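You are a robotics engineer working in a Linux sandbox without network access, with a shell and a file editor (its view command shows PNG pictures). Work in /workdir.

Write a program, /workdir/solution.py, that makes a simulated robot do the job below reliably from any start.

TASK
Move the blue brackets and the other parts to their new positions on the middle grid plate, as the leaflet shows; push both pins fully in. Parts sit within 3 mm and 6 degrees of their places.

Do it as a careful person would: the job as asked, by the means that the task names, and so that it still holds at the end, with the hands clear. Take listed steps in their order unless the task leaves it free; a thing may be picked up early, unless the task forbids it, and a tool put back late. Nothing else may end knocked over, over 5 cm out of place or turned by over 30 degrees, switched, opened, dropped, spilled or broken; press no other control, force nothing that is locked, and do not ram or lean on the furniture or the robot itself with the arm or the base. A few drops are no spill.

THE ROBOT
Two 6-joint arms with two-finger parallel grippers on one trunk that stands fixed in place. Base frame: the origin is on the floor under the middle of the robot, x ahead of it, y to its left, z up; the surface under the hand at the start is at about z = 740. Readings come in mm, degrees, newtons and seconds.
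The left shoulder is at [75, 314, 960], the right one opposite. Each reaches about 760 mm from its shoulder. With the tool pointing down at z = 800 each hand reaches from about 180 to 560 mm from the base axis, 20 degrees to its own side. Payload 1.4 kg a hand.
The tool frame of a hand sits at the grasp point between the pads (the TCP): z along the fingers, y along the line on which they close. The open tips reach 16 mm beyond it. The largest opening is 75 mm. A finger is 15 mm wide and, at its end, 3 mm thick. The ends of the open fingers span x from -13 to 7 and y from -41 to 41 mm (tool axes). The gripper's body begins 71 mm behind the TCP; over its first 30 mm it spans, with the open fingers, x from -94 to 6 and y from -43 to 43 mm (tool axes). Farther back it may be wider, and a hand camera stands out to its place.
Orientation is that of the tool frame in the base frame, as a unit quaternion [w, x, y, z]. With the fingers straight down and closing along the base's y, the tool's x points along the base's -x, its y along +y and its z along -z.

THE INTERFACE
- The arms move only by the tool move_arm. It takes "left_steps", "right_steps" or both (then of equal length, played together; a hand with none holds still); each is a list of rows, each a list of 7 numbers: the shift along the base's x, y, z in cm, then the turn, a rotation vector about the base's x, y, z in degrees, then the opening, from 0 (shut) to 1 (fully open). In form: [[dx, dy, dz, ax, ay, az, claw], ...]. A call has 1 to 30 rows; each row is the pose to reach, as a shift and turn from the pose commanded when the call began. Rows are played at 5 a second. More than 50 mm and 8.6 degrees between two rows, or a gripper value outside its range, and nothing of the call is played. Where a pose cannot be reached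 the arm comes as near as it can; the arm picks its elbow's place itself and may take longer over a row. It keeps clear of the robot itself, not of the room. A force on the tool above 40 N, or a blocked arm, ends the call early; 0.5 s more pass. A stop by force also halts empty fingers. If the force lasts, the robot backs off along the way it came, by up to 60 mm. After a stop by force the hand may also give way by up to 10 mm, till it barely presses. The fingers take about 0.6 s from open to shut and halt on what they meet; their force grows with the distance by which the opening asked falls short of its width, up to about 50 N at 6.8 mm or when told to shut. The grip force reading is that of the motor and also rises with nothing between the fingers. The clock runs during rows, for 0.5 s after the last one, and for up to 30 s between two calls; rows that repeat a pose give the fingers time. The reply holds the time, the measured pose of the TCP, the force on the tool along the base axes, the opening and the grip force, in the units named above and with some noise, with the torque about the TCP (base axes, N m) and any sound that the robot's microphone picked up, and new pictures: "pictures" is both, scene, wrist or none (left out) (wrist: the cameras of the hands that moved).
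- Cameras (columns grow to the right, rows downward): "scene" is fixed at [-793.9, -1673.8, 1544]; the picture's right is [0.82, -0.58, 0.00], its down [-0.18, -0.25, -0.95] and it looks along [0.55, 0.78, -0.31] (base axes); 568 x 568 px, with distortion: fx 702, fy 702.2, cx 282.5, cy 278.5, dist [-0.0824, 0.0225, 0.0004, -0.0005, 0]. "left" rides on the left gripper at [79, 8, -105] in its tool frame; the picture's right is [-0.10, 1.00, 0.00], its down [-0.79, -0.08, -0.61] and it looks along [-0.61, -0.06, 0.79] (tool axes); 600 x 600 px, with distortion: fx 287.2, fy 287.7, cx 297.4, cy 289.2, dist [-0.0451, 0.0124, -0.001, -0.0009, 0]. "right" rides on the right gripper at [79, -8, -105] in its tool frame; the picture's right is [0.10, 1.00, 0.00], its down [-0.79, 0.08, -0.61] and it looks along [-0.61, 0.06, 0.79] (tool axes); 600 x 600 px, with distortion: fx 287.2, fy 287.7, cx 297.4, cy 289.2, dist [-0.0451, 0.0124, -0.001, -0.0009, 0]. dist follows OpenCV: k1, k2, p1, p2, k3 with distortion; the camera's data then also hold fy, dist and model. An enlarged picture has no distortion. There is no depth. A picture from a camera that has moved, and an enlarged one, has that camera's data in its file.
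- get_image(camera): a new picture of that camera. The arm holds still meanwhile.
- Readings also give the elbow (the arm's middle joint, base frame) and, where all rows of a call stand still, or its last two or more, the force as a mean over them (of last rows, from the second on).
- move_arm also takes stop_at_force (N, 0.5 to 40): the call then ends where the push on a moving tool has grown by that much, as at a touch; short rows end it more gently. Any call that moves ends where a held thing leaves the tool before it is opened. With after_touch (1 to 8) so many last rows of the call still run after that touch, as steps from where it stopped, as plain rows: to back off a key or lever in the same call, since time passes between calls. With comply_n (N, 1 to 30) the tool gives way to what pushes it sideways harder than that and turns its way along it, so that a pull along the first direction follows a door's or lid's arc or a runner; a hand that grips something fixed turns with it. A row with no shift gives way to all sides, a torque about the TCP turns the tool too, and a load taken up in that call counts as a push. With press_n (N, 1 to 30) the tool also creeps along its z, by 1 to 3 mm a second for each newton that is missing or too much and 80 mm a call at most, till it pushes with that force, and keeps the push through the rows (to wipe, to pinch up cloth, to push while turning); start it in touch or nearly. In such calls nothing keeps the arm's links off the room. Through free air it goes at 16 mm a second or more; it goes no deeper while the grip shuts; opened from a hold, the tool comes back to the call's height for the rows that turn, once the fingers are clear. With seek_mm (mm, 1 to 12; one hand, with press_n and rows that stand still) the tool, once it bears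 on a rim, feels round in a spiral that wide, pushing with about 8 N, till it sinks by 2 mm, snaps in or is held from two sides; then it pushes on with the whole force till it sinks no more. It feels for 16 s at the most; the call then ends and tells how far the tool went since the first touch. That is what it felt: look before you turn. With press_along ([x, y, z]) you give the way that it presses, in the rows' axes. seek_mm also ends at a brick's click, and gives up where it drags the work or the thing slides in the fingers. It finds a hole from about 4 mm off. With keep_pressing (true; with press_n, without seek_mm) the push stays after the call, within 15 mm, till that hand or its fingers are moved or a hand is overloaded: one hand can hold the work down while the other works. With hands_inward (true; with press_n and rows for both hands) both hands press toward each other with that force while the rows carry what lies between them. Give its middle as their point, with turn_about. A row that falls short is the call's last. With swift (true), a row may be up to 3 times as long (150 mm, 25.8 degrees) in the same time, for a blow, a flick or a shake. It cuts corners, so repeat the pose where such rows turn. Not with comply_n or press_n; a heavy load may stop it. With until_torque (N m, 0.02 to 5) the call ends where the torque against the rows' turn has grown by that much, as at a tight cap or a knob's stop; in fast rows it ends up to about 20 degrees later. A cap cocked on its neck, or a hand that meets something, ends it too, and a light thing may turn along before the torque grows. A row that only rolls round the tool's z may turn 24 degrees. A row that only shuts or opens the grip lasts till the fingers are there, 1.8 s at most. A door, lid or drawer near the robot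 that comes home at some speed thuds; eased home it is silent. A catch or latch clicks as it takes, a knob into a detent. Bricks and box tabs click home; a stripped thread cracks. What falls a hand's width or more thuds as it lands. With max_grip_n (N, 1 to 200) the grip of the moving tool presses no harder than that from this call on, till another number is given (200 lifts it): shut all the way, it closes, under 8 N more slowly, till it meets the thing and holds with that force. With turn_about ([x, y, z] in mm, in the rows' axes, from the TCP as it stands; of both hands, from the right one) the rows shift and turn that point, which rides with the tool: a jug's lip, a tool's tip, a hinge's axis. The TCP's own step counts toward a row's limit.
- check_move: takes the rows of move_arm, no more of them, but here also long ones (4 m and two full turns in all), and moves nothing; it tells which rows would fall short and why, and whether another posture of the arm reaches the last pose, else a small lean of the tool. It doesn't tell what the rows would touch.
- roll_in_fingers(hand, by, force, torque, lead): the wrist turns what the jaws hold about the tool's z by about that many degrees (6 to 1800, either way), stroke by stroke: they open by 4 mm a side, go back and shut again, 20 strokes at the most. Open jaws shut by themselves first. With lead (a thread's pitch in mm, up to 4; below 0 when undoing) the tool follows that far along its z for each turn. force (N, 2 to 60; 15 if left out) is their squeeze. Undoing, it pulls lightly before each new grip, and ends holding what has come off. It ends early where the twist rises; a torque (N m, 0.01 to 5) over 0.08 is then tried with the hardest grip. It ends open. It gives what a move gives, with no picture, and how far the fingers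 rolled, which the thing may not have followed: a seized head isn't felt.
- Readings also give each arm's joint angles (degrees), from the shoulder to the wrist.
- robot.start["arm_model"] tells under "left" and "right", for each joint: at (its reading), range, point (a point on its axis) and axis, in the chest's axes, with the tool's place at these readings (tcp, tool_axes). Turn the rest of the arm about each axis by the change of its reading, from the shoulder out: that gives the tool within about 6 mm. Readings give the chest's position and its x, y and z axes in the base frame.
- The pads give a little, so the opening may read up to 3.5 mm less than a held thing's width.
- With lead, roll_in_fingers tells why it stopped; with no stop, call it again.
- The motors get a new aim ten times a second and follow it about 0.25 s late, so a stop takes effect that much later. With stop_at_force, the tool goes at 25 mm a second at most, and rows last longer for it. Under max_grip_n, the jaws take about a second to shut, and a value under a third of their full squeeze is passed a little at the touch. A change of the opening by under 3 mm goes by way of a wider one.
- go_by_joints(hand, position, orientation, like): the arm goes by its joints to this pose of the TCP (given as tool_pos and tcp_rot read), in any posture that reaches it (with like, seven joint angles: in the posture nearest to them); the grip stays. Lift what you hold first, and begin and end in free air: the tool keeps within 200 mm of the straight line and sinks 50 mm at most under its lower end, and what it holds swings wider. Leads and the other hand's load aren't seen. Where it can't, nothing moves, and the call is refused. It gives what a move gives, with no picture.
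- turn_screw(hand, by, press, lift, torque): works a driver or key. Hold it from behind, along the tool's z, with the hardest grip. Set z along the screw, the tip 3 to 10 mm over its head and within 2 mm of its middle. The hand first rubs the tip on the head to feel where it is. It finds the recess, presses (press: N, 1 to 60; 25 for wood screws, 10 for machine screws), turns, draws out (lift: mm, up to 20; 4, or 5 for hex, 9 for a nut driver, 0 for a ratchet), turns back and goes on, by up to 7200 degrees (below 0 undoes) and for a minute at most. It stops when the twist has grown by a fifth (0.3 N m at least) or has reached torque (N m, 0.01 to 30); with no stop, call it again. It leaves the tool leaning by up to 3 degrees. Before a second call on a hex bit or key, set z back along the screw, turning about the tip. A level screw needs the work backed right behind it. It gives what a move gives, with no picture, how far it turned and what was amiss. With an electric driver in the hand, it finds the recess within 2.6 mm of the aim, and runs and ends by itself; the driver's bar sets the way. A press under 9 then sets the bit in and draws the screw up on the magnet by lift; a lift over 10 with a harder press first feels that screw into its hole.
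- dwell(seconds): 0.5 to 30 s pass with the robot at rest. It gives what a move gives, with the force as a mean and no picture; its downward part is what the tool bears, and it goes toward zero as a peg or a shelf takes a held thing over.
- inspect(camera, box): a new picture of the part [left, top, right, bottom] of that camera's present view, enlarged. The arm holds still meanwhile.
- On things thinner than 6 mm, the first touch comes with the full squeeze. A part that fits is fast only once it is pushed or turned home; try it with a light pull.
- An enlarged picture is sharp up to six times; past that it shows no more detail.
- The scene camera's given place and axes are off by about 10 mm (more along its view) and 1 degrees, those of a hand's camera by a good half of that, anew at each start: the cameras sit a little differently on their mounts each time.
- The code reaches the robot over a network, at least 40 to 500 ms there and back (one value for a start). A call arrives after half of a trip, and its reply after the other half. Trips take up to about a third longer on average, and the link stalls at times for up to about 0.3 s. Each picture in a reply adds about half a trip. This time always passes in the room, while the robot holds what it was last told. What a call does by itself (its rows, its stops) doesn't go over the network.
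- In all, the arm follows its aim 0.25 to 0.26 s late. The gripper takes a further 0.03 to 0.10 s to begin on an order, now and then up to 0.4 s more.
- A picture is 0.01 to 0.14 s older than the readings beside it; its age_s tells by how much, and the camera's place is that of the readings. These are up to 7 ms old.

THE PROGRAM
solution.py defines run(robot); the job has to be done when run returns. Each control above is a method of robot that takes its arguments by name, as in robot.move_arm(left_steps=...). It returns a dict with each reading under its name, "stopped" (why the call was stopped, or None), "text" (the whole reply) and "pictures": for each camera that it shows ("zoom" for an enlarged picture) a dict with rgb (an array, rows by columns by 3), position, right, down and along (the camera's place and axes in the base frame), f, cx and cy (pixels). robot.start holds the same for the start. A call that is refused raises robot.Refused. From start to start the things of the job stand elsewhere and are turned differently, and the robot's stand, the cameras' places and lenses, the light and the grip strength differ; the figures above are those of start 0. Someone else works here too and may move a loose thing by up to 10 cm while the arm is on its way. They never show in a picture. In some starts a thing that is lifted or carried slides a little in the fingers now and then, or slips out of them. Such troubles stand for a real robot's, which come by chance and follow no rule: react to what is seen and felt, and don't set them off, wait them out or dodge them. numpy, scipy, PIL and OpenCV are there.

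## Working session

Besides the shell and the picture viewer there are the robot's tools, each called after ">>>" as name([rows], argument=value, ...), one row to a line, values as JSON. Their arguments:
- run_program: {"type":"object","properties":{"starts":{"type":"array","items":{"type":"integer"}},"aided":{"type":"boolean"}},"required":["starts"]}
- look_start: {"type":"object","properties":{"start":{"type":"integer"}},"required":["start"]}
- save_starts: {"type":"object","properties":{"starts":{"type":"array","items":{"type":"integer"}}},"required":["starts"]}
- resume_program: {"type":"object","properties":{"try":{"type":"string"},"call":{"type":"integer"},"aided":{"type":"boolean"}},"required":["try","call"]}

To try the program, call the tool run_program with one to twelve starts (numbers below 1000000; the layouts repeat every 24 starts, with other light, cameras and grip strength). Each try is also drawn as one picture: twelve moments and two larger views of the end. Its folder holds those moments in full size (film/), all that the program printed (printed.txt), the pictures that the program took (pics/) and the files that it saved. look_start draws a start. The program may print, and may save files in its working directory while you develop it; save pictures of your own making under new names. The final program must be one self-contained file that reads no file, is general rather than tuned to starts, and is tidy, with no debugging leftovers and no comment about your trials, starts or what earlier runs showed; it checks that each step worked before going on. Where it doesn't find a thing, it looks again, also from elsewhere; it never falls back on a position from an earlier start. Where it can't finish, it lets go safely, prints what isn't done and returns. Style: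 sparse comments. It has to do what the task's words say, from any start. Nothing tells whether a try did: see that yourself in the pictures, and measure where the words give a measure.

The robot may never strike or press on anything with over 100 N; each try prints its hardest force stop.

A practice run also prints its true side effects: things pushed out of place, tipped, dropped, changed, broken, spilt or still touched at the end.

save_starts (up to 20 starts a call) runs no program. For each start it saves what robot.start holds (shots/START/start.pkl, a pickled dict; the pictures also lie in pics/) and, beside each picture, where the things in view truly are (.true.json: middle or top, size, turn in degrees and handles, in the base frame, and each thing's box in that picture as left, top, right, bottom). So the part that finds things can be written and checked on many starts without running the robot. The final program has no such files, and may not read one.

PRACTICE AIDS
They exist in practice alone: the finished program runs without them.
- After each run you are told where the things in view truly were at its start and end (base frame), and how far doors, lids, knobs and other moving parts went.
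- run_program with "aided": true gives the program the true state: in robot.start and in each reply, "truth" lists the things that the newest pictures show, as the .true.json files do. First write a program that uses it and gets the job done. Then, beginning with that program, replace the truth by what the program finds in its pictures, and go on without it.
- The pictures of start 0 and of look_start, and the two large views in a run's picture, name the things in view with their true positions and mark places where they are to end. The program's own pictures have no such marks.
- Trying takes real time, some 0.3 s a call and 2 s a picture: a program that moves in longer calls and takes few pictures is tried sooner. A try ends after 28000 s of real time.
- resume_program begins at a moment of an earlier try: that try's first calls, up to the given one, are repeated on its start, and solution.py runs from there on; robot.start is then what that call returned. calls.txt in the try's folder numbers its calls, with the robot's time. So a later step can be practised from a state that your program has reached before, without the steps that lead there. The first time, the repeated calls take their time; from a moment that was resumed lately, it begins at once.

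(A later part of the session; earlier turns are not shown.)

```bash
cd /workdir && sed -n 1000,1557p solution.py
```

```text
    def meet(self, giver, first, taker, second):
        """Where the giver holds the part out so that the taker can come at it, or None."""
        rel = inv(first.holding) @ second.holding
        if rel[2, 2] > 0.5 or not hands_apart(first.width, second.width, rel, 1.8) or not all(
                hands_apart(first.width, second.opening, rel @ pose(-back * UP))
                and hands_apart(first.opening, second.width, pose(back * UP) @ rel) for back in (0, 15)):
            return None
        A = offering_poses(giver)
        B = A @ rel
        wrists = [T[:, :3, :3] @ arm.chain.wrist + T[:, :3, 3] for arm, T in ((giver, A), (taker, B))]
        apart = (wrists[0] - wrists[1])[:, 1] * giver.side
        for k in np.argsort(-apart + 120 * np.maximum(A[:, 2, 2], B[:, 2, 2])):
            if apart[k] > 150 and B[k, 2, 2] < 0.1 and all(
                    arm.chain.slack(arm.chain.solve(T @ pose(-back * UP))) > 9
                    and clearance(apply(T, hand_points(WIDEST)), self.obstacles) > 12
                    for arm, T, back in ((taker, B[k], 0), (taker, B[k], 80), (giver, A[k], 60))):
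                return A[k]
        return None


def joint_path(chain, knots):
    """Poses along straight runs in joint space that start and end gently."""
    poses = []
    for a, b in zip(knots, knots[1:]):
        probe = [chain.forward(a + (b - a) * t)[0] for t in np.linspace(0, 1, 7)]
        steps = np.array([gap(B, A) for A, B in zip(probe, probe[1:])])
        size = 6 * max(norm(steps[:, :3]).max() / 42, norm(steps[:, 3:]).max() / 7.5)
        if size > 0.02:
            t = np.linspace(0, np.pi, int(np.ceil(size * np.pi / 2)) + 2)[1:]
            poses += [chain.forward(a + (b - a) * s)[0] for s in (1 - np.cos(t)) / 2]
    return poses


def plan_travel(arm, goal, obstacles):
    """Commanded poses that take the tool to goal, over the obstacles."""
    chain, first, last = arm.chain, arm.aim, arm.reading_for(goal)
    if chain.slack(chain.solve(last)) < -6:
        raise Trouble(f"the {arm.hand} hand can't reach there")
    points = hand_points(round(arm.width if arm.held else arm.opening))
    if arm.held:
        points = np.vstack([points, apply(arm.grip, arm.held.kind.points)])

    def joints(T, z=None):
        q = chain.solve(T) if z is None else chain.solve(nudge(T, UP * max(z - T[2, 3], 0)), LEAST_BEND + 6)
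        return chain.within(q, 1 if z is None else 5)

    def room(T):
        return clearance(apply(nudge(T, arm.error(chain.solve(T))), points), obstacles)

    ends = [(T[:3, 3], room(T)) for T in (first, last)]
    tried = []
    for level in (None, *np.arange(20, 181, 25) + min(first[2, 3], last[2, 3])):
        via = [] if level is None else [joints(first, level), joints(last, level)]
        poses = joint_path(chain, [joints(first), *via, joints(last)]) or [last]
        spare = min(room(T) - min(14, *(r - 1.5 + 0.2 * norm(T[:3, 3] - p) for p, r in ends)) for T in poses)
        if spare >= 0:
            return poses
        tried.append((spare, poses))
    spare, poses = max(tried, key=lambda result: result[0])
    if spare < -12:
        raise Trouble(f"there is no free way for the {arm.hand} hand")
    return poses


# ---------------------------------------------------------------- finding things by colour and silhouette

PLAIN = ("plain", "grey", "black")
TABLE_TINT = np.array([1.17, 1.0, 0.756])
Rim = namedtuple("Rim", "normals offsets free")
Rim.__doc__ = "Planes through a lens that touch a patch of colour; free where nothing hides its edge."


def widen(mask, pixels):
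    size = 2 * int(pixels) + 1
    return cv2.dilate(np.uint8(mask), cv2.getStructuringElement(cv2.MORPH_ELLIPSE, (size, size))) > 0


def silhouette(view, things):
    mask = np.zeros(view.rgb.shape[:2], np.uint8)
    for P in (apply(thing.T, solid.points) for thing in things for solid in thing.solids):
        if ((P - view.eye) @ view.T[:3, 2]).min() > 5:
            cv2.fillConvexPoly(mask, cv2.convexHull(np.int32(np.round(view.project(P)))), 1)
    return mask > 0


def table_colour(view, things):
    """The colour of the bare table, against which all others are told."""
    P = box(np.arange(300, 700, 12), np.arange(-520, 521, 12), [TABLE])
    uv = view.project(P)
    uv = uv[view.inside(uv) & ((P - view.eye) @ view.T[:3, 2] > 0)]
    colours = view.sample(uv[None])[0][~silhouette(view, things)[tuple(uv.astype(int).T[::-1])]]
    warmth = (colours[:, 0] + 3) / (colours[:, 2] + 3)
    return np.median(colours[warmth > 0.85 * np.percentile(warmth, 80)], axis=0)


def coloured(view, colour):
    r, g, b = np.moveaxis(view.smooth / view.white * TABLE_TINT, -1, 0)
    blue = (b - g > 0.2) & (b > 1.5 * g)
    plain = (b > 0.76 * r) & ~blue
    return {"blue": blue, "red": r - 1.17 * g > 0.25, "yellow": 0.756 * g - b > 0.08,
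            "plain": plain, "grey": plain & (g > 0.55), "black": plain & (g < 0.55)}[colour]


def patches(mask, least, glue=False):
    """The patches of at least that many pixels that are connected by mask or glue, largest first."""
    count, labels = cv2.connectedComponents(np.uint8(mask | glue))
    sizes = np.bincount(labels[mask], minlength=count)
    return [mask & (labels == k) for k in np.argsort(-sizes)[:12] if sizes[k] >= least]


def rim_of(view, patch, hidden):
    uv = cv2.convexHull(cv2.findNonZero(np.uint8(patch)))[:, 0]
    rays = view.rays(uv)
    axis = unit(rays.mean(0))
    u = unit(np.cross(axis, view.T[:3, 1]))
    out = arc(1) @ np.array([u, np.cross(axis, u)])
    reach = rays @ out.T / (rays @ axis)[:, None]
    normals = unit(out - (reach.max(0) + 0.5 / view.f[0])[:, None] * axis)
    free = ~widen(hidden, 3)[uv[:, 1], uv[:, 0]] & view.inside(uv)
    return Rim(normals, normals @ view.eye, free[reach.argmax(0)])


def misfit(rims, corners, R, at=None, slack=2.0):
    """How badly the corners, turned by each R, fill the rims, at their best places or at given ones."""
    N, offsets, free = (np.concatenate(rows) for rows in zip(*rims, Rim([-0.15 * UP], [-0.15 * (TABLE + 14)], [True])))
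    want = offsets - (np.float32(N @ R) @ np.float32(corners.T)).max(2)
    weight, places = np.tile(0.02 + free, (len(R), 1)), at
    for _ in range(4 if at is None else 1):
        if at is None:
            A = N.T * weight[:, None]
            places = np.linalg.solve(A @ N, A @ want[..., None])[..., 0]
        miss = (want - places @ N.T) / slack
        counts = free | (miss > 0)
        weight = (counts + 0.002) / (1 + miss ** 2)
    return np.log1p((miss * counts) ** 2).mean(1), places


def as_poses(R, places):
    T = np.tile(np.eye(4), (len(R), 1, 1))
    T[:, :3, :3], T[:, :3, 3] = R, places
    return T


def guesses(rims, kind, count):
    """Distinct poses of a part that best fill the rims, each with its misfit."""
    rng = np.random.default_rng(0)
    R = Rotation.from_quat(rng.standard_normal((2500, 4))).as_matrix()
    same = np.array(kind.turns)[:, :3, :3]
    for jitter in (9, 5, 2.5, 1.2, 0):
        cost, places = misfit(rims, kind.body, R)
        best = []
        for k in np.argsort(cost)[:600]:
            if len(best) < (count if jitter == 0 else 2 * count + 8) and (
                    not best or np.einsum("nij,sij->ns", R[best], R[k] @ same).max() < 2.8):
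                best.append(k)
        if jitter:
            turns = jitter * rng.standard_normal((30, 3)) * (np.arange(30) > 0)[:, None]
            R = (Rotation.from_rotvec(turns, degrees=True).as_matrix()[:, None] @ R[best]).reshape(-1, 3, 3)
    return list(zip(cost[best], as_poses(R[best], places[best])))


def edge_evidence(views, hidden, P):
    """For eight level directions, how well edges that run that way fall on the points P in the views."""
    evidence, seen_by = np.zeros((8, *P.shape[:2]), np.float32), 1
    for view, blind in zip(views, hidden):
        uv = view.project(P)
        u, v = np.moveaxis((uv + 0.5).astype(int).clip(0, min(blind.shape) - 1), -1, 0)
        seen, pixel = view.inside(uv) & ~blind[v, u], norm(P - view.eye) / view.f[0]
        steps = np.stack([view.project(P + e) - uv for e in np.eye(3)[:2]], -1)
        for k, way in enumerate(arc(1, 16)[:8]):
            run = steps @ way
            bins = np.round(np.arctan2(run[..., 0], -run[..., 1]) * 8 / np.pi).astype(int) % 8
            evidence[k] += seen * (1 / (1 + (view.edge_distance[bins, v, u] * pixel / 2.5) ** 2) - 0.3)
        seen_by = seen_by + seen
    return evidence / np.float32(seen_by)


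def lying_flat(views, hidden, kind, plate):
    """Scored poses at which a part that lies flat on the plate has its outline on edges."""
    corners, options, rim = apply(plate.T, plate.solids[0].points), [], int(kind.radius / 2) + 1
    xs, ys, _ = (np.arange(a - 2 * rim, b + 2 * rim, 2.0) for a, b in zip(corners.min(0), corners.max(0)))
    for turn, height in kind.flats:
        evidence = edge_evidence(views, hidden, box(xs, ys, [plate.T[2, 3] + height]).reshape(len(xs), len(ys), 3))
        for yaw in np.arange(0, 360 if kind is PIN else 180, 200 / kind.radius):
            T = pose(turn=(0, 0, yaw)) @ pose(turn=turn) @ pose(-kind.centre)
            T[2, 3] += plate.T[2, 3] - apply(T, kind.corners)[:, 2].min()
            P, N, _ = map(np.vstack, zip(*(piece.outline(apply(inv(T), 1e4 * UP), 5) for piece in kind.model)))
            N, cells = N @ T[:3, :3].T, np.round(apply(T, P)[:, :2] / 2).astype(int) + rim
            bins = np.round(np.arctan2(N[:, 0], -N[:, 1]) * 8 / np.pi).astype(int) % 8
            score = np.mean([evidence[k, i:i + len(xs) - 2 * rim, j:j + len(ys) - 2 * rim]
                             for k, (i, j) in zip(bins, cells)], 0)
            for i, j in np.argwhere((score > 0.08) & (score == cv2.dilate(score, np.ones((15, 15))))):
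                options.append((score[i, j], nudge(T, (xs[i + rim], ys[j + rim], 0))))
    return options


def moved_pivot(cov, shift):
    """A pose's covariance about a pivot that lies that much farther on."""
    A = np.eye(6)
    A[:3, 3:] = np.radians(np.cross(np.eye(3), shift)).T
    return A @ cov @ A.T


def refine(view, thing, cov, others, step=3):
    """Fits a thing whose pose has that covariance; returns its new pose and covariance, and the fit."""
    pivot = apply(thing.T, thing.solids[0].centre)
    both = cov + moved_pivot(view.cov, pivot - view.eye)
    fit = Fit(view, [thing], [view.hand, *others], pivot, both, step)
    gain = cov @ np.linalg.inv(both)
    move = nudge(pose(pivot), gain @ fit.nudge) @ pose(-pivot)
    return move @ thing.T, cov - gain @ (both - fit.cov) @ gain.T, fit


def refine_in(views, thing, cov, others, step=3):
    """Fits a thing in several views; returns its pose, and the points that lie on edges and in sight."""
    for widened in (cov, cov / 4):
        fits, left = [], widened
        for view in views:
            T, narrowed, fit = refine(view, thing, left, others, step)
            fits.append(fit)
            if fit.support > 0.3:
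                thing, left = thing.at(T), 1.5 * narrowed
    return thing.T, sum(fit.support * fit.count for fit in fits), max(sum(fit.count for fit in fits), 1)


# ---------------------------------------------------------------- the bench: what is where

SIGHTLINES = (12, 250), (28, 250), (44, 250), (44, 340), (57, 300), (57, 400)
Verdict = namedtuple("Verdict", "score support T")


def holes_of(plate):
    return [piece for piece in plate.model if isinstance(piece, Ring)]


def seats_on(plate, kind):
    """The poses in which a part of this kind has its pegs in the plate's holes."""
    holes = [ring.centre for ring in holes_of(plate)]
    if kind is PILLAR:
        return [plate.T @ pose(hole) for hole in holes]
    return [plate.T @ pose((a + b) / 2, (0, 0, 90 * (a[0] == b[0]))) for a, b in itertools.combinations(holes, 2)
            if kind in (RISER, BRACKET) and norm(a - b) == PITCH]


class Bench:
    """The scene as far as it is known, and the looking that keeps it so."""

    def __init__(self, robot):
        self.robot, self.rng = robot, np.random.default_rng(0)
        self.arms = left, right = Arm(robot, "left"), Arm(robot, "right")
        left.other, right.other = right, left
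        self.plates, self.parts, self.rests, self.goals = [], [], {}, []

    def things(self, *without):
        return [t for t in (*self.plates, *self.parts, *self.rests.values()) if t not in without]

    def lose(self, part):
        self.parts = [other for other in self.parts if other is not part]

    def check_hold(self, arm):
        if arm.held and arm.width < max(arm.held_width - 7, 1.5):
            part, arm.held, part.fell = arm.held, None, True
            self.lose(part)
            raise Trouble(f"the {part.name} slipped out of the fingers")

    def travel(self, arm, goal, opening=None, picture=True):
        other = arm.other
        if not other.held and norm(gap(other.T, other.home)[:3]) > 60:
            other.play(plan_travel(other, other.home, self.things()))
        arm.opening = arm.opening if opening is None else opening
        for _ in range(3):
            poses = plan_travel(arm, goal, self.things(arm.held))
            reply = arm.play(poses + poses[-1:], picture=picture)
            if arm.held:
                arm.held.put(arm.T @ arm.grip)
                self.check_hold(arm)
            if reply["stopped"]:
                arm.shift(15 * UP)
            elif norm(gap(poses[-1], arm.read)[:3]) > 25:
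                arm.unbend()
            else:
                arm.lag = 0.35 * gap(arm.aim, arm.read)
                return reply
        raise Trouble("the arm is blocked on its way")

    def look(self, arm, reply=None):
        """A picture, placed by the plates and the seated parts in it."""
        view = View(reply["pictures"][arm.hand]) if reply and arm.hand in reply["pictures"] else arm.snap()

        def follow():
            view.T, view.hand = arm.T @ arm.mount, Thing("hand", hand_model(round(arm.width)), arm.T, 2.0)
            if arm.held:
                arm.held.put(arm.T @ arm.grip)

        follow()
        marks = self.plates + [part for part in self.parts if part.seated]
        for wider in (1, 12):
            fit = Fit(view, marks, [view.hand, *self.things(*marks)], arm.T[:3, 3], arm.doubt * wider, 7)
            if fit.count < 40 or fit.support > 0.65:
                break
        if fit.count >= 40 and fit.support > 0.55:
            arm.cov[21:, 21:] *= wider
            arm.learn(inv(fit.move) @ arm.T, np.linalg.inv(fit.info + np.linalg.inv(arm.doubt)))
            follow()
        view.cov = moved_pivot(arm.doubt, view.eye - arm.T[:3, 3]) + spread([0.2] * 3 + [0.03] * 3)
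        view.white = arm.white = table_colour(view, [view.hand]) if arm.white is None else arm.white
        return view

    def tour(self, stops):
        """Yields the arm and its picture for each of the stops that it can get to."""
        for arm, tool in stops:
            try:
                yield arm, self.look(arm, self.travel(arm, tool, WIDEST))
            except Trouble as trouble:
                print(f"Leaving out one view, since {trouble}.")

    def close_up(self, arm, view, part, centre):
        """An enlarged picture of the part's surroundings in the view that the arm has now."""
        size = min(view.rgb.shape[:2])
        half = min(max(view.f[0] * (part.kind.radius + 30) / norm(centre - view.eye), 70), size / 2)
        u, v = np.clip(view.project(centre), half, size - half)
        frame = [int(k) for k in (u - half, v - half, u + half, v + half)]
        zoom = View(self.robot.inspect(camera=arm.hand, box=frame)["pictures"]["zoom"])
        zoom.T, zoom.cov, zoom.hand, zoom.white = view.T @ inv(view.read) @ zoom.read, view.cov, view.hand, view.white
        return zoom

    def viewpoints(self, part, centre, count):
        """Arms and tool poses that show a spot from well differing sides."""
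        options = []
        around = centre + box(*[(-5, 5)] * 2, [4])
        for arm, yaw, (slant, distance) in itertools.product(self.arms, range(-100, 101, 20), SIGHTLINES):
            ray = tool_turn(yaw, slant)[:3, 2]
            eye, tool = centre - distance * ray, tool_turn(yaw, slant - 18)
            tool[:3, 3] = eye - apply(tool, arm.mount[:3, 3])
            slack = arm.chain.slack(arm.chain.solve(tool))
            if slack > 2 and not TRUNK.hides(eye, around, 8).any():
                hidden = np.any([thing.hides(eye, around, 0) for thing in self.things(part)], 0).mean()
                cost = (hidden + np.exp(-slack / 5) + abs(yaw) / 400 + abs(slant - 30) / 150 + distance / 250
                        + norm(tool[:3, 3] - arm.aim[:3, 3]) / 1500)
                options.append((cost, arm, tool, ray))
        chosen = []
        while options and len(chosen) < count:
            chosen.append(min(options, key=lambda option: option[0] + sum(
                2 * np.exp(-norm(option[3] - ray) / 0.4) + 0.3 * (option[1] is not arm) for _, arm, _, ray in chosen)))
        return [(arm, tool) for _, arm, tool, _ in chosen]

    def overviews(self):
        """Arms and tool poses from which the whole table is seen, in rounds from differing places."""
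        for x, z, lean, turn in ((430, 1000, 15, 0), (340, 1000, 3, 0), (470, 980, 22, 25), (460, 1000, 5, -25)):
            yield [(arm, pose((x, arm.side * y, z)) @ tool_turn(-arm.side * turn, lean))
                   for arm, row in ((self.arms[1], (60, 310)), (self.arms[0], (130, 380))) for y in row]

    def find_plate(self, views, size, colour):
        """Adds a plate with so many holes, if one of the views shows it."""
        model = plate_model(*size)
        corners = model[0].points[model[0].points[:, 2] > (-1 if colour == "grey" else -21)]
        turns = Rotation.from_rotvec(np.arange(-90, 90, 2)[:, None] * UP, degrees=True).as_matrix()
        found = []
        for view in views:
            hidden = widen(silhouette(view, [view.hand, *self.plates]), 4)
            for patch in patches(cv2.erode(np.uint8(coloured(view, colour) & ~hidden), None) > 0, 2500):
                rim = rim_of(view, widen(patch, 1), hidden)
                cost, places = misfit([rim], corners, turns, slack=4)
                T = as_poses(turns, places)[cost.argmin()]
                if abs(T[2, 3] - PLATE_TOP) < 60:
                    T[:3, 3] = view.on_level(view.project(T[:3, 3]), PLATE_TOP)[0]
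                    found.append((cost.min() + 2 * (1 - rim.free.mean()), T, view))
        for cost, T, view in sorted(found, key=lambda option: option[0])[:3]:
            plate = Thing(colour, model, T)
            T, _, fit = refine(view, plate, spread([9, 9, 0, 0, 0, 3]), self.plates, 5)
            if fit.support > 0.6 and fit.count > 120:
                plate.T = refine_in(views, plate.at(T), spread([3, 3, 0, 0, 0, 1]), self.plates, 5)[0]
                self.plates.append(plate)
                return

    def showing(self, view, part):
        """The patches that may be the part, and where it would be hidden."""
        scale = view.f[0] / norm(view.on_level([(view.rgb.shape[1] / 2, view.rgb.shape[0] / 3)], TABLE)[0] - view.eye)
        known = widen(silhouette(view, [other for other in self.parts if other is not part]), 1 + 1.5 * scale)
        hidden = widen(silhouette(view, [view.hand]), 2 + 3 * scale) | known
        own = coloured(view, part.colour)
        mask, tops = coloured(view, "plain") if part.colour in PLAIN else own, np.zeros_like(own)
        for plate in self.plates if part.colour in PLAIN else ():
            corners = box(*plate.solids[0].points[:, :2].max(0)[:, None] * (-1, 1), [0])
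            spots = [*(ring.centre for ring in holes_of(plate)), *(corners - 9 * np.sign(corners))]
            top = silhouette(view, [Thing("top", [Solid(np.vstack([corners, corners - UP]) * 0.975)], plate.T)])
            hidden |= widen(silhouette(view, [plate]), 1 + 2 * scale) & ~top
            hidden |= silhouette(view, [Thing("hole", [HOLE], plate.T @ pose(spot)) for spot in spots])
            if {part.colour, plate.name} == {"grey", "black"}:
                mask &= own | ~top
            else:
                tops |= top
        # On a plate a plain part may have the plate's own tone, so there its edges stand for it.
        edges = widen((view.edge_distance.min(0) == 0) & tops & ~hidden & ~widen(~mask | known, 1 + 3 * scale), 1)
        solid = cv2.morphologyEx(np.uint8(mask & ~hidden & ~tops), cv2.MORPH_OPEN, np.ones((2 + int(scale),) * 2))
        mask = edges | (solid > 0)
        glue = widen(mask, 1 + 2 * scale) | widen(edges, 9 * scale)
        return [patch for patch in patches(mask, 60 * scale ** 2, glue) if own[patch].mean() > 0.25], hidden

    def seats(self, kind):
        return ([T for plate in self.plates for T in seats_on(plate, kind)]
                + [goal.T for goal in self.goals if goal.kind is kind])

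    def settle_in(self, part, T):
        """Notes where a part is, with what it must be resting on."""
        seat = min(self.seats(part.kind), key=lambda seat: norm(apply(seat - T, part.kind.centre)))
        near = part.kind.apart(T, seat) < part.kind.snug
        part.put(seat if near else T, near)
        self.lose(part)
        self.parts.append(part)
        self.rests.pop(part.name, None)
        if part.kind is PIN and 0.2 < T[2, 0] < 0.4 and T[2, 3] < TABLE + 28:
            yaw = np.degrees(np.arctan2(T[1, 0], T[0, 0]))
            self.rests[part.name] = Thing("cradle", cradle_model(), pose((*T[:2, 3], TABLE), (0, 0, yaw)), 1.0)

    def find_seated(self, part, views):
        """Looks for the part in the holes of the plates."""
        seats = np.array(self.seats(part.kind))
        options = []
        for view in views:
            found, hidden = self.showing(view, part)
            for rim in (rim_of(view, patch, hidden) for patch in found):
                cost = misfit([rim], part.kind.body, seats[:, :3, :3], seats[:, :3, 3], 3)[0]
                options.append((cost.min() + 2 * (1 - rim.free.mean()), seats[cost.argmin()], view))
        for cost, seat, view in sorted(options, key=lambda option: option[0])[:3]:
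            fit = refine(view, part.at(seat), spread([0.7] * 6), self.things(part), 2)[2]
            if cost < 0.8 and fit.support > 0.6:
                self.settle_in(part, seat)
                return True
        return False

    def flat_poses(self, part, views):
        """The two likeliest poses in which the views show the part lying flat on a plate."""
        hidden, found = [self.showing(view, part)[1] for view in views], []
        options = [option for plate in self.plates for option in lying_flat(views, hidden, part.kind, plate)]
        for _, T in sorted(options, key=lambda option: -option[0]):
            if (len(found) < 2 and all(part.kind.apart(T, other) > 20 for other in found)
                    and clearance(apply(T, part.kind.points), self.things(part)) > -4):
                found.append(T)
        return found

    def sightings(self, part, views, tried):
        """Rough poses at which the views may show the part, likeliest first."""
        def doubt(option):
            centre = apply(option[1], part.kind.centre)
            on_plate = any(plate.depth(np.array([[*centre[:2], TABLE + 10]]))[0] < 0 for plate in self.plates)
            return (option[0] + 0.4 * (on_plate and part.colour in PLAIN and part.T is None)
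                    + 0.4 * sum(norm(centre - apply(T, part.kind.centre)) < 20 for T in tried))

        options = list(zip((0.3, 0.6), self.flat_poses(part, views)))
        for view in views:
            found, hidden = self.showing(view, part)
            for patch in found:
                rim, uv = rim_of(view, patch, hidden), cv2.findNonZero(np.uint8(patch))[:, 0]
                spots = view.on_level(uv[::len(uv) // 50 + 1], PLATE_TOP)
                middle = spots.mean(0)
                size = norm(spots - middle).max() / part.kind.radius
                if 0.15 < size < 2 and (WORKSPACE[0] < middle[:2]).all() and (middle[:2] < WORKSPACE[1]).all():
                    cost, T = guesses([rim], part.kind, 1)[0]
                    height = apply(T, part.kind.corners)[:, 2].min() - TABLE
                    drop, ray = height - np.clip(height, 0, 24), unit(apply(T, part.kind.centre) - view.eye)
                    options.append((cost + (1 - rim.free.mean()) + (drop / 50) ** 2, nudge(T, -drop * ray / ray[2])))
        options = sorted((option for option in options if option[0] < 1.5), key=doubt)
        return [T for _, T in options[:3]]

    def study(self, part, rough):
        """Looks at a sighting from three sides; says whether it is the part, and notes its pose."""
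        centre = apply(rough, part.kind.centre)
        views = [self.close_up(arm, view, part, centre) for arm, view in self.tour(self.viewpoints(part, centre, 3))]
        T = self.pose_from(views, part, rough)
        if T is not None:
            self.settle_in(part, T)
        return T is not None

    def fillings(self, views, part, rough):
        """Poses in which the part fills its patches of colour near the rough pose."""
        options, shown = [], [self.showing(view, part) for view in views]
        for margin, count in ((10, 1), (3, 8)):
            rims = []
            for view, (found, hidden) in zip(views, shown):
                expected = widen(silhouette(view, [part.at(rough)]), margin * view.f[0] / norm(rough[:3, 3] - view.eye))
                inside = [(patch & expected).sum() for patch in found]
                if any(inside):
                    own = [patch for patch, n in zip(found, inside)
                           if n == max(inside) or n > 0.8 * patch.sum() and count > 1]
                    rims.append(rim_of(view, np.any(own, 0), hidden))
            if rims:
                options = guesses(rims, part.kind, count)
                rough = options[0][1]
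        return [T for _, T in options]

    def pose_from(self, views, part, rough):
        """The pose that the edges in the views bear out best, if one does; the search widens while none does."""
        others, centre = self.things(part, self.rests.get(part.name)), pose(part.kind.centre)
        close, wide = [2.5, 2.5, 2.5, 4, 4, 4], [part.kind.radius / 7, 5, 5, 10, 3, 3]

        def judge(T, sigmas):
            T, hits, count = refine_in(views, part.at(T), spread(sigmas, T), others, 5)
            sunk = max(-clearance(apply(T, part.kind.body), self.plates) - 2, 0)
            if sunk > 6 or any(twin.kind is part.kind and part.kind.apart(T, twin.T) < 12 for twin in self.parts):
                hits = 0
            return Verdict(hits - count * (0.45 + 0.03 * sunk), hits / count, T)

        def ranked(verdicts):
            return sorted(verdicts, key=lambda verdict: -verdict.score)

        seeds = ranked(judge(T, close) for T in self.fillings(views, part, rough))
        verdicts = ranked([*seeds, judge(rough, close), *(judge(T, close) for T in self.flat_poses(part, views)), *(
            judge(nudge(goal.T, short * part.kind.way_out(goal.T)), wide)
            for goal in self.goals for short in range(0, part.kind.lead - 6, 7)
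            if goal.kind is part.kind and norm(gap(goal.T, rough)[:2]) < part.kind.radius + 20)])
        for seed in seeds[:3]:
            if verdicts[0].support < 0.9:
                rolled = [seed.T @ centre @ pose(turn=(roll, 0, 0)) @ inv(centre) for roll in range(0, 180, 30)]
                verdicts = ranked(verdicts + [judge(T, wide) for T in rolled])
        return verdicts[0].T if verdicts[0].support > 0.8 and verdicts[0].score > 40 else None

    def find(self, part, views=()):
        """Looks for a part in the given views, round its last place, then all over the table."""
        self.lose(part)
        rounds, tried = list(self.overviews()), []
        if views:
            rounds.append(rounds.pop(0))
        if part.T is not None:
            if not part.fell and self.study(part, part.T):
                return
            spot = np.r_[apply(part.T, part.kind.centre)[:2], TABLE + 70]
            rounds.insert(0, self.viewpoints(part, spot, 2))
        for stops in [(), *rounds]:
            views = [view for _, view in self.tour(stops)] or views
            if part.kind in (RISER, BRACKET, PILLAR) and part.T is None and self.find_seated(part, views):
                return
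            for rough in self.sightings(part, views, tried):
                if self.study(part, rough):
                    return
                tried.append(rough)
        raise Stuck(f"the {part.name} is nowhere to be seen")

    def survey(self):
        """Finds the three plates; returns the views that were taken."""
        for arm in self.arms:
            arm.calibrate(self.robot.start)
        views = []
        for stops in self.overviews():
            for arm, tool in stops:
                reply = self.travel(arm, tool, WIDEST)
                arm.calibrate(reply)
                if not self.plates:
                    self.find_plate([self.look(arm, reply)], (4, 6), "grey")
                if self.plates:
                    views.append(self.look(arm, reply))
            for _ in range(3 - len(self.plates)):
                self.find_plate(views, (4, 3), "black")
            if len(self.plates) == 3:
                return views
        raise Stuck("the three grid plates aren't to be seen")
```

>>> run_program(starts=[222,223,224,225,226,227,228,229,230,231,232], aided=false)

```text
start 222: the program ran to its end; ended at 708 s after 274 calls; force stops 0; side effects: none; picture: runs/035_start222/film.png
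truly, at the start (base frame, mm): fork bracket middle [485.0, 270.0, 774.0], turned -90.0 degrees; fork bracket middle [510.0, -165.0, 774.0], turned 0.0 degrees; fork bracket middle [610.0, 345.0, 774.0], turned 0.0 degrees; riser middle [635.0, -240.0, 765.0], turned -90.0 degrees; riser middle [610.0, 245.0, 765.0], turned 0.0 degrees; rest pillar middle [485.0, -265.0, 768.0], turned -90.0 degrees; rest pillar middle [535.0, -265.0, 768.0], turned -90.0 degrees; test strip middle [614.0, 448.0, 755.0], turned -26.0 degrees; drilled link middle [476.0, -379.0, 753.0], turned 4.0 degrees; clevis pin middle [427.0, 407.0, 764.0], turned -100.0 degrees; clevis pin middle [419.0, 360.0, 764.0], turned -100.0 degrees; pin cradle middle [424.0, 383.0, 751.0], turned -100.0 degrees; strip rest middle [614.0, 448.0, 746.0], turned -26.0 degrees
truly, at the end (base frame, mm): fork bracket middle [546.0, 140.0, 794.0], turned -90.0 degrees; fork bracket middle [546.0, -10.0, 794.0], turned 90.0 degrees; fork bracket middle [470.0, -85.0, 774.0], turned 0.0 degrees; riser middle [545.0, 140.0, 765.0], turned -90.0 degrees; riser middle [545.0, -10.0, 765.0], turned -90.0 degrees; rest pillar middle [445.0, 115.0, 768.0], turned -45.0 degrees; rest pillar middle [445.0, 15.0, 768.0], turned -60.0 degrees; test strip middle [445.0, 65.0, 781.0], turned -90.0 degrees; drilled link middle [545.0, 65.0, 802.0], turned 90.0 degrees; clevis pin middle [542.0, -10.0, 801.0], turned -90.0 degrees; clevis pin middle [542.0, 140.0, 801.0], turned -90.0 degrees; pin cradle middle [424.0, 383.0, 751.0], turned -100.0 degrees; strip rest middle [614.0, 448.0, 746.0], turned -26.0 degrees
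Looking again, since the third bracket slipped out of the fingers.
All parts are in place and both pins are home.

start 223: the program ran to its end; ended at 699 s after 253 calls; force stops 0; side effects: none; picture: runs/035_start223/film.png
truly, at the start (base frame, mm): fork bracket middle [485.0, 270.0, 774.0], turned -90.0 degrees; fork bracket middle [510.0, -165.0, 774.0], turned 0.0 degrees; fork bracket middle [610.0, 345.0, 774.0], turned 0.0 degrees; riser middle [635.0, -240.0, 765.0], turned -90.0 degrees; riser middle [610.0, 245.0, 765.0], turned 0.0 degrees; rest pillar middle [485.0, -265.0, 768.0], turned -90.0 degrees; rest pillar middle [535.0, -265.0, 768.0], turned -90.0 degrees; test strip middle [646.0, 465.0, 755.0], turned -8.0 degrees; drilled link middle [462.0, -402.0, 753.0], turned -8.0 degrees; clevis pin middle [464.0, 498.0, 764.0], turned -103.0 degrees; clevis pin middle [453.0, 451.0, 764.0], turned -103.0 degrees; pin cradle middle [460.0, 474.0, 751.0], turned -103.0 degrees
truly, at the end (base frame, mm): fork bracket middle [546.0, 140.0, 794.0], turned -90.0 degrees; fork bracket middle [546.0, -10.0, 794.0], turned 90.0 degrees; fork bracket middle [470.0, -85.0, 774.0], turned 0.0 degrees; riser middle [545.0, 140.0, 765.0], turned -90.0 degrees; riser middle [545.0, -10.0, 765.0], turned -90.0 degrees; rest pillar middle [445.0, 115.0, 768.0], turned -45.0 degrees; rest pillar middle [445.0, 15.0, 768.0], turned -60.0 degrees; test strip middle [445.0, 65.0, 781.0], turned -90.0 degrees; drilled link middle [545.0, 65.0, 802.0], turned 90.0 degrees; clevis pin middle [542.0, -10.0, 801.0], turned -90.0 degrees; clevis pin middle [543.0, 140.0, 801.0], turned -90.0 degrees; pin cradle middle [459.0, 474.0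, 751.0], turned -103.0 degrees
All parts are in place and both pins are home.

start 224: the program ran to its end; ended at 752 s after 263 calls; force stops 0; side effects: none; picture: runs/035_start224/film.png
truly, at the start (base frame, mm): fork bracket middle [485.0, 270.0, 774.0], turned -90.0 degrees; fork bracket middle [510.0, -165.0, 774.0], turned 0.0 degrees; fork bracket middle [610.0, 345.0, 774.0], turned 0.0 degrees; riser middle [635.0, -240.0, 765.0], turned -90.0 degrees; riser middle [610.0, 245.0, 765.0], turned 0.0 degrees; rest pillar middle [485.0, -265.0, 768.0], turned -90.0 degrees; rest pillar middle [535.0, -265.0, 768.0], turned -90.0 degrees; test strip middle [499.0, 451.0, 755.0], turned 18.0 degrees; drilled link middle [466.0, -366.0, 753.0], turned 28.0 degrees; clevis pin middle [387.0, 355.0, 764.0], turned -62.0 degrees; clevis pin middle [409.0, 313.0, 764.0], turned -62.0 degrees; pin cradle middle [399.0, 335.0, 751.0], turned -62.0 degrees; strip rest middle [499.0, 451.0, 746.0], turned 18.0 degrees
truly, at the end (base frame, mm): fork bracket middle [546.0, 140.0, 794.0], turned -90.0 degrees; fork bracket middle [470.0, -85.0, 774.0], turned 0.0 degrees; fork bracket middle [546.0, -10.0, 794.0], turned -90.0 degrees; riser middle [545.0, 140.0, 765.0], turned 90.0 degrees; riser middle [545.0, -10.0, 765.0], turned -90.0 degrees; rest pillar middle [445.0, 115.0, 768.0], turned -45.0 degrees; rest pillar middle [445.0, 15.0, 768.0], turned -60.0 degrees; test strip middle [445.0, 64.0, 781.0], turned -90.0 degrees; drilled link middle [546.0, 64.0, 802.0], turned 90.0 degrees; clevis pin middle [542.0, 140.0, 801.0], turned -90.0 degrees; clevis pin middle [543.0, -10.0, 801.0], turned -90.0 degrees; pin cradle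 middle [399.0, 336.0, 751.0], turned -62.0 degrees; strip rest middle [499.0, 451.0, 746.0], turned 18.0 degrees
All parts are in place and both pins are home.

start 225: the program ran to its end; ended at 791 s after 259 calls; force stops 0; side effects: none; picture: runs/035_start225/film.png
truly, at the start (base frame, mm): fork bracket middle [485.0, 270.0, 774.0], turned -90.0 degrees; fork bracket middle [510.0, -165.0, 774.0], turned 0.0 degrees; fork bracket middle [610.0, 345.0, 774.0], turned 0.0 degrees; riser middle [635.0, -240.0, 765.0], turned -90.0 degrees; riser middle [610.0, 245.0, 765.0], turned 0.0 degrees; rest pillar middle [485.0, -265.0, 768.0], turned -90.0 degrees; rest pillar middle [535.0, -265.0, 768.0], turned -90.0 degrees; test strip middle [506.0, 466.0, 755.0], turned 18.0 degrees; drilled link middle [591.0, -376.0, 753.0], turned 21.0 degrees; clevis pin middle [344.0, 432.0, 764.0], turned -60.0 degrees; clevis pin middle [368.0, 391.0, 764.0], turned -60.0 degrees; pin cradle middle [357.0, 412.0, 751.0], turned -60.0 degrees; strip rest middle [506.0, 466.0, 746.0], turned 18.0 degrees
truly, at the end (base frame, mm): fork bracket middle [546.0, 140.0, 794.0], turned -90.0 degrees; fork bracket middle [546.0, -10.0, 794.0], turned 90.0 degrees; fork bracket middle [470.0, -85.0, 774.0], turned 0.0 degrees; riser middle [545.0, 140.0, 765.0], turned -90.0 degrees; riser middle [545.0, -10.0, 765.0], turned -90.0 degrees; rest pillar middle [445.0, 115.0, 768.0], turned -45.0 degrees; rest pillar middle [445.0, 15.0, 768.0], turned -60.0 degrees; test strip middle [445.0, 65.0, 781.0], turned -90.0 degrees; drilled link middle [545.0, 65.0, 802.0], turned 90.0 degrees; clevis pin middle [543.0, 140.0, 801.0], turned -90.0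 degrees; clevis pin middle [542.0, -10.0, 801.0], turned -90.0 degrees; pin cradle middle [357.0, 413.0, 751.0], turned -60.0 degrees; strip rest middle [506.0, 466.0, 746.0], turned 18.0 degrees
All parts are in place and both pins are home.

start 226: the program ran to its end; ended at 635 s after 247 calls; force stops 0; side effects: none; picture: runs/035_start226/film.png
truly, at the start (base frame, mm): fork bracket middle [485.0, 270.0, 774.0], turned -90.0 degrees; fork bracket middle [510.0, -165.0, 774.0], turned 0.0 degrees; fork bracket middle [610.0, 345.0, 774.0], turned 0.0 degrees; riser middle [635.0, -240.0, 765.0], turned -90.0 degrees; riser middle [610.0, 245.0, 765.0], turned 0.0 degrees; rest pillar middle [485.0, -265.0, 768.0], turned -90.0 degrees; rest pillar middle [535.0, -265.0, 768.0], turned -90.0 degrees; test strip middle [608.0, 460.0, 755.0], turned -12.0 degrees; drilled link middle [461.0, -378.0, 753.0], turned -26.0 degrees; clevis pin middle [410.0, 448.0, 764.0], turned -91.0 degrees; clevis pin middle [409.0, 400.0, 764.0], turned -91.0 degrees; pin cradle middle [411.0, 424.0, 751.0], turned -91.0 degrees
truly, at the end (base frame, mm): fork bracket middle [546.0, -10.0, 794.0], turned -90.0 degrees; fork bracket middle [470.0, -85.0, 774.0], turned 0.0 degrees; fork bracket middle [546.0, 140.0, 794.0], turned -90.0 degrees; riser middle [545.0, 140.0, 765.0], turned -90.0 degrees; riser middle [545.0, -10.0, 765.0], turned -90.0 degrees; rest pillar middle [445.0, 115.0, 768.0], turned -45.0 degrees; rest pillar middle [445.0, 15.0, 768.0], turned -45.0 degrees; test strip middle [445.0, 65.0, 781.0], turned -90.0 degrees; drilled link middle [545.0, 65.0, 802.0], turned 90.0 degrees; clevis pin middle [542.0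, 140.0, 801.0], turned -90.0 degrees; clevis pin middle [542.0, -10.0, 801.0], turned -91.0 degrees; pin cradle middle [411.0, 424.0, 751.0], turned -91.0 degrees; strip rest middle [608.0, 460.0, 746.0], turned -12.0 degrees
All parts are in place and both pins are home.

start 227: the program ran to its end; ended at 736 s after 267 calls; force stops 0; side effects: none; picture: runs/035_start227/film.png
truly, at the start (base frame, mm): fork bracket middle [485.0, 270.0, 774.0], turned -90.0 degrees; fork bracket middle [510.0, -165.0, 774.0], turned 0.0 degrees; fork bracket middle [610.0, 345.0, 774.0], turned 0.0 degrees; riser middle [635.0, -240.0, 765.0], turned -90.0 degrees; riser middle [610.0, 245.0, 765.0], turned 0.0 degrees; rest pillar middle [485.0, -265.0, 768.0], turned -90.0 degrees; rest pillar middle [535.0, -265.0, 768.0], turned -90.0 degrees; test strip middle [672.0, 468.0, 755.0], turned -9.0 degrees; drilled link middle [481.0, -411.0, 753.0], turned -16.0 degrees; clevis pin middle [461.0, 476.0, 764.0], turned -82.0 degrees; clevis pin middle [468.0, 429.0, 764.0], turned -82.0 degrees; pin cradle middle [466.0, 453.0, 751.0], turned -82.0 degrees
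truly, at the end (base frame, mm): fork bracket middle [546.0, 140.0, 794.0], turned -90.0 degrees; fork bracket middle [546.0, -10.0, 794.0], turned 90.0 degrees; fork bracket middle [470.0, -85.0, 774.0], turned 0.0 degrees; riser middle [545.0, 140.0, 765.0], turned -90.0 degrees; riser middle [545.0, -10.0, 765.0], turned -90.0 degrees; rest pillar middle [445.0, 115.0, 768.0], turned -45.0 degrees; rest pillar middle [445.0, 15.0, 768.0], turned -60.0 degrees; test strip middle [444.0, 65.0, 781.0], turned -90.0 degrees; drilled link middle [546.0, 65.0, 802.0], turned 90.0 degrees; clevis pin middle [543.0, 140.0, 801.0], turned -90.0 degrees; clevis pin middle [542.0, -10.0, 801.0], turned -90.0 degrees; pin cradle middle [466.0, 453.0, 751.0], turned -82.0 degrees
All parts are in place and both pins are home.

start 228: the program ran to its end; ended at 699 s after 258 calls; force stops 0; side effects: none; picture: runs/035_start228/film.png
truly, at the start (base frame, mm): fork bracket middle [485.0, 270.0, 774.0], turned -90.0 degrees; fork bracket middle [510.0, -165.0, 774.0], turned 0.0 degrees; fork bracket middle [610.0, 345.0, 774.0], turned 0.0 degrees; riser middle [635.0, -240.0, 765.0], turned -90.0 degrees; riser middle [610.0, 245.0, 765.0], turned 0.0 degrees; rest pillar middle [485.0, -265.0, 768.0], turned -90.0 degrees; rest pillar middle [535.0, -265.0, 768.0], turned -90.0 degrees; test strip middle [612.0, 460.0, 755.0], turned -33.0 degrees; drilled link middle [489.0, -381.0, 753.0], turned 29.0 degrees; clevis pin middle [429.0, 443.0, 764.0], turned -95.0 degrees; clevis pin middle [425.0, 395.0, 764.0], turned -95.0 degrees; pin cradle middle [429.0, 419.0, 751.0], turned -95.0 degrees
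truly, at the end (base frame, mm): fork bracket middle [546.0, -10.0, 794.0], turned -90.0 degrees; fork bracket middle [470.0, -85.0, 774.0], turned 0.0 degrees; fork bracket middle [546.0, 140.0, 794.0], turned -90.0 degrees; riser middle [545.0, 140.0, 765.0], turned -90.0 degrees; riser middle [545.0, -10.0, 765.0], turned -90.0 degrees; rest pillar middle [445.0, 115.0, 768.0], turned -45.0 degrees; rest pillar middle [445.0, 15.0, 768.0], turned -45.0 degrees; test strip middle [445.0, 65.0, 781.0], turned -90.0 degrees; drilled link middle [546.0, 65.0, 802.0], turned 90.0 degrees; clevis pin middle [542.0, 140.0, 801.0], turned -90.0 degrees; clevis pin middle [542.0, -10.0, 801.0], turned -90.0 degrees; pin cradle middle [429.0, 416.0, 751.0], turned -95.0 degrees; strip rest middle [612.0, 460.0, 746.0], turned -33.0 degrees
All parts are in place and both pins are home.

start 229: the program ran to its end; ended at 667 s after 246 calls; force stops 0; side effects: none; picture: runs/035_start229/film.png
truly, at the start (base frame, mm): fork bracket middle [485.0, 270.0, 774.0], turned -90.0 degrees; fork bracket middle [510.0, -165.0, 774.0], turned 0.0 degrees; fork bracket middle [610.0, 345.0, 774.0], turned 0.0 degrees; riser middle [635.0, -240.0, 765.0], turned -90.0 degrees; riser middle [610.0, 245.0, 765.0], turned 0.0 degrees; rest pillar middle [485.0, -265.0, 768.0], turned -90.0 degrees; rest pillar middle [535.0, -265.0, 768.0], turned -90.0 degrees; test strip middle [607.0, 446.0, 755.0], turned 25.0 degrees; drilled link middle [573.0, -357.0, 753.0], turned 11.0 degrees; clevis pin middle [388.0, 352.0, 764.0], turned -96.0 degrees; clevis pin middle [384.0, 304.0, 764.0], turned -96.0 degrees; pin cradle middle [387.0, 328.0, 751.0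], turned -96.0 degrees; strip rest middle [607.0, 446.0, 746.0], turned 25.0 degrees
truly, at the end (base frame, mm): fork bracket middle [546.0, 140.0, 794.0], turned -90.0 degrees; fork bracket middle [546.0, -10.0, 794.0], turned 90.0 degrees; fork bracket middle [470.0, -85.0, 774.0], turned 0.0 degrees; riser middle [545.0, 140.0, 765.0], turned -90.0 degrees; riser middle [545.0, -10.0, 765.0], turned -90.0 degrees; rest pillar middle [445.0, 115.0, 768.0], turned -45.0 degrees; rest pillar middle [445.0, 15.0, 768.0], turned -45.0 degrees; test strip middle [445.0, 65.0, 781.0], turned -90.0 degrees; drilled link middle [545.0, 65.0, 802.0], turned 90.0 degrees; clevis pin middle [542.0, -10.0, 801.0], turned -90.0 degrees; clevis pin middle [543.0, 140.0, 801.0], turned -90.0 degrees; pin cradle middle [388.0, 327.0, 751.0], turned -95.0 degrees; strip rest middle [607.0, 446.0, 746.0], turned 25.0 degrees
All parts are in place and both pins are home.

start 230: the program ran to its end; ended at 663 s after 255 calls; force stops 0; side effects: none; picture: runs/035_start230/film.png
truly, at the start (base frame, mm): fork bracket middle [485.0, 270.0, 774.0], turned -90.0 degrees; fork bracket middle [510.0, -165.0, 774.0], turned 0.0 degrees; fork bracket middle [610.0, 345.0, 774.0], turned 0.0 degrees; riser middle [635.0, -240.0, 765.0], turned -90.0 degrees; riser middle [610.0, 245.0, 765.0], turned 0.0 degrees; rest pillar middle [485.0, -265.0, 768.0], turned -90.0 degrees; test strip middle [651.0, 467.0, 755.0], turned -20.0 degrees; drilled link middle [530.0, -385.0, 753.0], turned 20.0 degrees; clevis pin middle [384.0, 489.0, 764.0], turned -121.0 degrees; clevis pin middle [360.0, 448.0, 764.0], turned -121.0 degrees; pin cradle middle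 [373.0, 467.0, 751.0], turned -121.0 degrees
truly, at the end (base frame, mm): fork bracket middle [546.0, 140.0, 794.0], turned -90.0 degrees; fork bracket middle [546.0, -10.0, 794.0], turned 90.0 degrees; fork bracket middle [470.0, -85.0, 774.0], turned 0.0 degrees; riser middle [545.0, 140.0, 765.0], turned -90.0 degrees; riser middle [545.0, -10.0, 765.0], turned -90.0 degrees; rest pillar middle [445.0, 115.0, 768.0], turned -44.0 degrees; rest pillar middle [445.0, 15.0, 768.0], turned -45.0 degrees; test strip middle [445.0, 65.0, 781.0], turned -90.0 degrees; drilled link middle [545.0, 65.0, 802.0], turned 90.0 degrees; clevis pin middle [543.0, 140.0, 801.0], turned -90.0 degrees; clevis pin middle [542.0, -10.0, 801.0], turned -91.0 degrees; pin cradle middle [373.0, 467.0, 751.0], turned -121.0 degrees; strip rest middle [651.0, 467.0, 746.0], turned -19.0 degrees
All parts are in place and both pins are home.

start 231: the program ran to its end; ended at 718 s after 232 calls; force stops 0; side effects: none; picture: runs/035_start231/film.png
truly, at the start (base frame, mm): fork bracket middle [485.0, 270.0, 774.0], turned -90.0 degrees; fork bracket middle [510.0, -165.0, 774.0], turned 0.0 degrees; fork bracket middle [610.0, 345.0, 774.0], turned 0.0 degrees; riser middle [635.0, -240.0, 765.0], turned -90.0 degrees; riser middle [610.0, 245.0, 765.0], turned 0.0 degrees; rest pillar middle [485.0, -265.0, 768.0], turned -90.0 degrees; rest pillar middle [535.0, -265.0, 768.0], turned -90.0 degrees; test strip middle [676.0, 441.0, 755.0], turned -10.0 degrees; drilled link middle [495.0, -353.0, 753.0], turned -16.0 degrees; clevis pin middle [510.0, 484.0, 764.0], turned -100.0 degrees; clevis pin middle [502.0, 436.0, 764.0], turned -100.0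 degrees; pin cradle middle [508.0, 460.0, 751.0], turned -100.0 degrees
truly, at the end (base frame, mm): fork bracket middle [546.0, 140.0, 794.0], turned -90.0 degrees; fork bracket middle [546.0, -10.0, 794.0], turned 90.0 degrees; fork bracket middle [470.0, -85.0, 774.0], turned 0.0 degrees; riser middle [545.0, 140.0, 765.0], turned -90.0 degrees; riser middle [545.0, -10.0, 765.0], turned -90.0 degrees; rest pillar middle [445.0, 115.0, 768.0], turned -45.0 degrees; rest pillar middle [445.0, 15.0, 768.0], turned -45.0 degrees; test strip middle [445.0, 65.0, 781.0], turned -90.0 degrees; drilled link middle [545.0, 65.0, 802.0], turned 90.0 degrees; clevis pin middle [543.0, 140.0, 801.0], turned -90.0 degrees; clevis pin middle [542.0, -10.0, 801.0], turned -90.0 degrees; pin cradle middle [508.0, 460.0, 751.0], turned -100.0 degrees
All parts are in place and both pins are home.

start 232: the program ran to its end; ended at 759 s after 253 calls; force stops 0; side effects: none; picture: runs/035_start232/film.png
truly, at the start (base frame, mm): fork bracket middle [485.0, 270.0, 774.0], turned -90.0 degrees; fork bracket middle [510.0, -165.0, 774.0], turned 0.0 degrees; fork bracket middle [610.0, 345.0, 774.0], turned 0.0 degrees; riser middle [635.0, -240.0, 765.0], turned -90.0 degrees; riser middle [610.0, 245.0, 765.0], turned 0.0 degrees; rest pillar middle [485.0, -265.0, 768.0], turned -90.0 degrees; rest pillar middle [535.0, -265.0, 768.0], turned -90.0 degrees; test strip middle [637.0, 423.0, 755.0], turned -6.0 degrees; drilled link middle [507.0, -363.0, 753.0], turned -24.0 degrees; clevis pin middle [432.0, 493.0, 764.0], turned -64.0 degrees; clevis pin middle [453.0, 450.0, 764.0], turned -64.0 degrees; pin cradle middle [444.0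, 472.0, 751.0], turned -64.0 degrees
truly, at the end (base frame, mm): fork bracket middle [546.0, 140.0, 794.0], turned -90.0 degrees; fork bracket middle [546.0, -10.0, 794.0], turned 90.0 degrees; fork bracket middle [470.0, -85.0, 774.0], turned 0.0 degrees; riser middle [545.0, 140.0, 765.0], turned 90.0 degrees; riser middle [545.0, -10.0, 765.0], turned -90.0 degrees; rest pillar middle [445.0, 115.0, 768.0], turned -44.0 degrees; rest pillar middle [445.0, 15.0, 768.0], turned -60.0 degrees; test strip middle [445.0, 65.0, 781.0], turned -90.0 degrees; drilled link middle [546.0, 65.0, 802.0], turned 90.0 degrees; clevis pin middle [542.0, -10.0, 801.0], turned -91.0 degrees; clevis pin middle [543.0, 140.0, 801.0], turned -90.0 degrees; pin cradle middle [444.0, 471.0, 751.0], turned -63.0 degrees; strip rest middle [637.0, 423.0, 746.0], turned -6.0 degrees
All parts are in place and both pins are home.
```

```bash
cd /workdir && ls -l --time-style=full-iso solution.py && ls -ld --time-style=full-iso runs/034_start210 runs/035_start232 && python3 -m py_compile solution.py && echo compiles && grep -nE "open\(|imwrite|imread|pickle|truth|#dev" solution.py; echo "--- printed"; for d in runs/034_* runs/035_*; do echo "$d: $(tr '\n' '|' < $d/printed.txt | cut -c1-200)"; done
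```

```text
-rw-r--r-- 1 agent agent 94302 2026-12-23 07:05:13.820304094 +0000 solution.py
drwxr-xr-x 4 agent agent 4096 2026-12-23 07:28:27.394980165 +0000 runs/034_start210
drwxr-xr-x 4 agent agent 4096 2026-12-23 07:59:15.426897172 +0000 runs/035_start232
compiles
--- printed
runs/034_start210: All parts are in place and both pins are home.|
runs/034_start211: All parts are in place and both pins are home.|
runs/034_start212: All parts are in place and both pins are home.|
runs/034_start213: All parts are in place and both pins are home.|
runs/034_start214: Looking again, since the yellow riser slipped out of the fingers.|All parts are in place and both pins are home.|
runs/034_start215: All parts are in place and both pins are home.|
runs/034_start216: All parts are in place and both pins are home.|
runs/034_start217: All parts are in place and both pins are home.|
runs/034_start218: Looking again, since the second pillar slipped out of the fingers.|All parts are in place and both pins are home.|
runs/034_start219: Looking again, since the first bracket slipped out of the fingers.|All parts are in place and both pins are home.|
runs/034_start221: Looking again, since the red riser slipped out of the fingers.|All parts are in place and both pins are home.|
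runs/035_start222: Looking again, since the third bracket slipped out of the fingers.|All parts are in place and both pins are home.|
runs/035_start223: All parts are in place and both pins are home.|
runs/035_start224: All parts are in place and both pins are home.|
runs/035_start225: All parts are in place and both pins are home.|
runs/035_start226: All parts are in place and both pins are home.|
runs/035_start227: All parts are in place and both pins are home.|
runs/035_start228: All parts are in place and both pins are home.|
runs/035_start229: All parts are in place and both pins are home.|
runs/035_start230: All parts are in place and both pins are home.|
runs/035_start231: All parts are in place and both pins are home.|
runs/035_start232: All parts are in place and both pins are home.|
```

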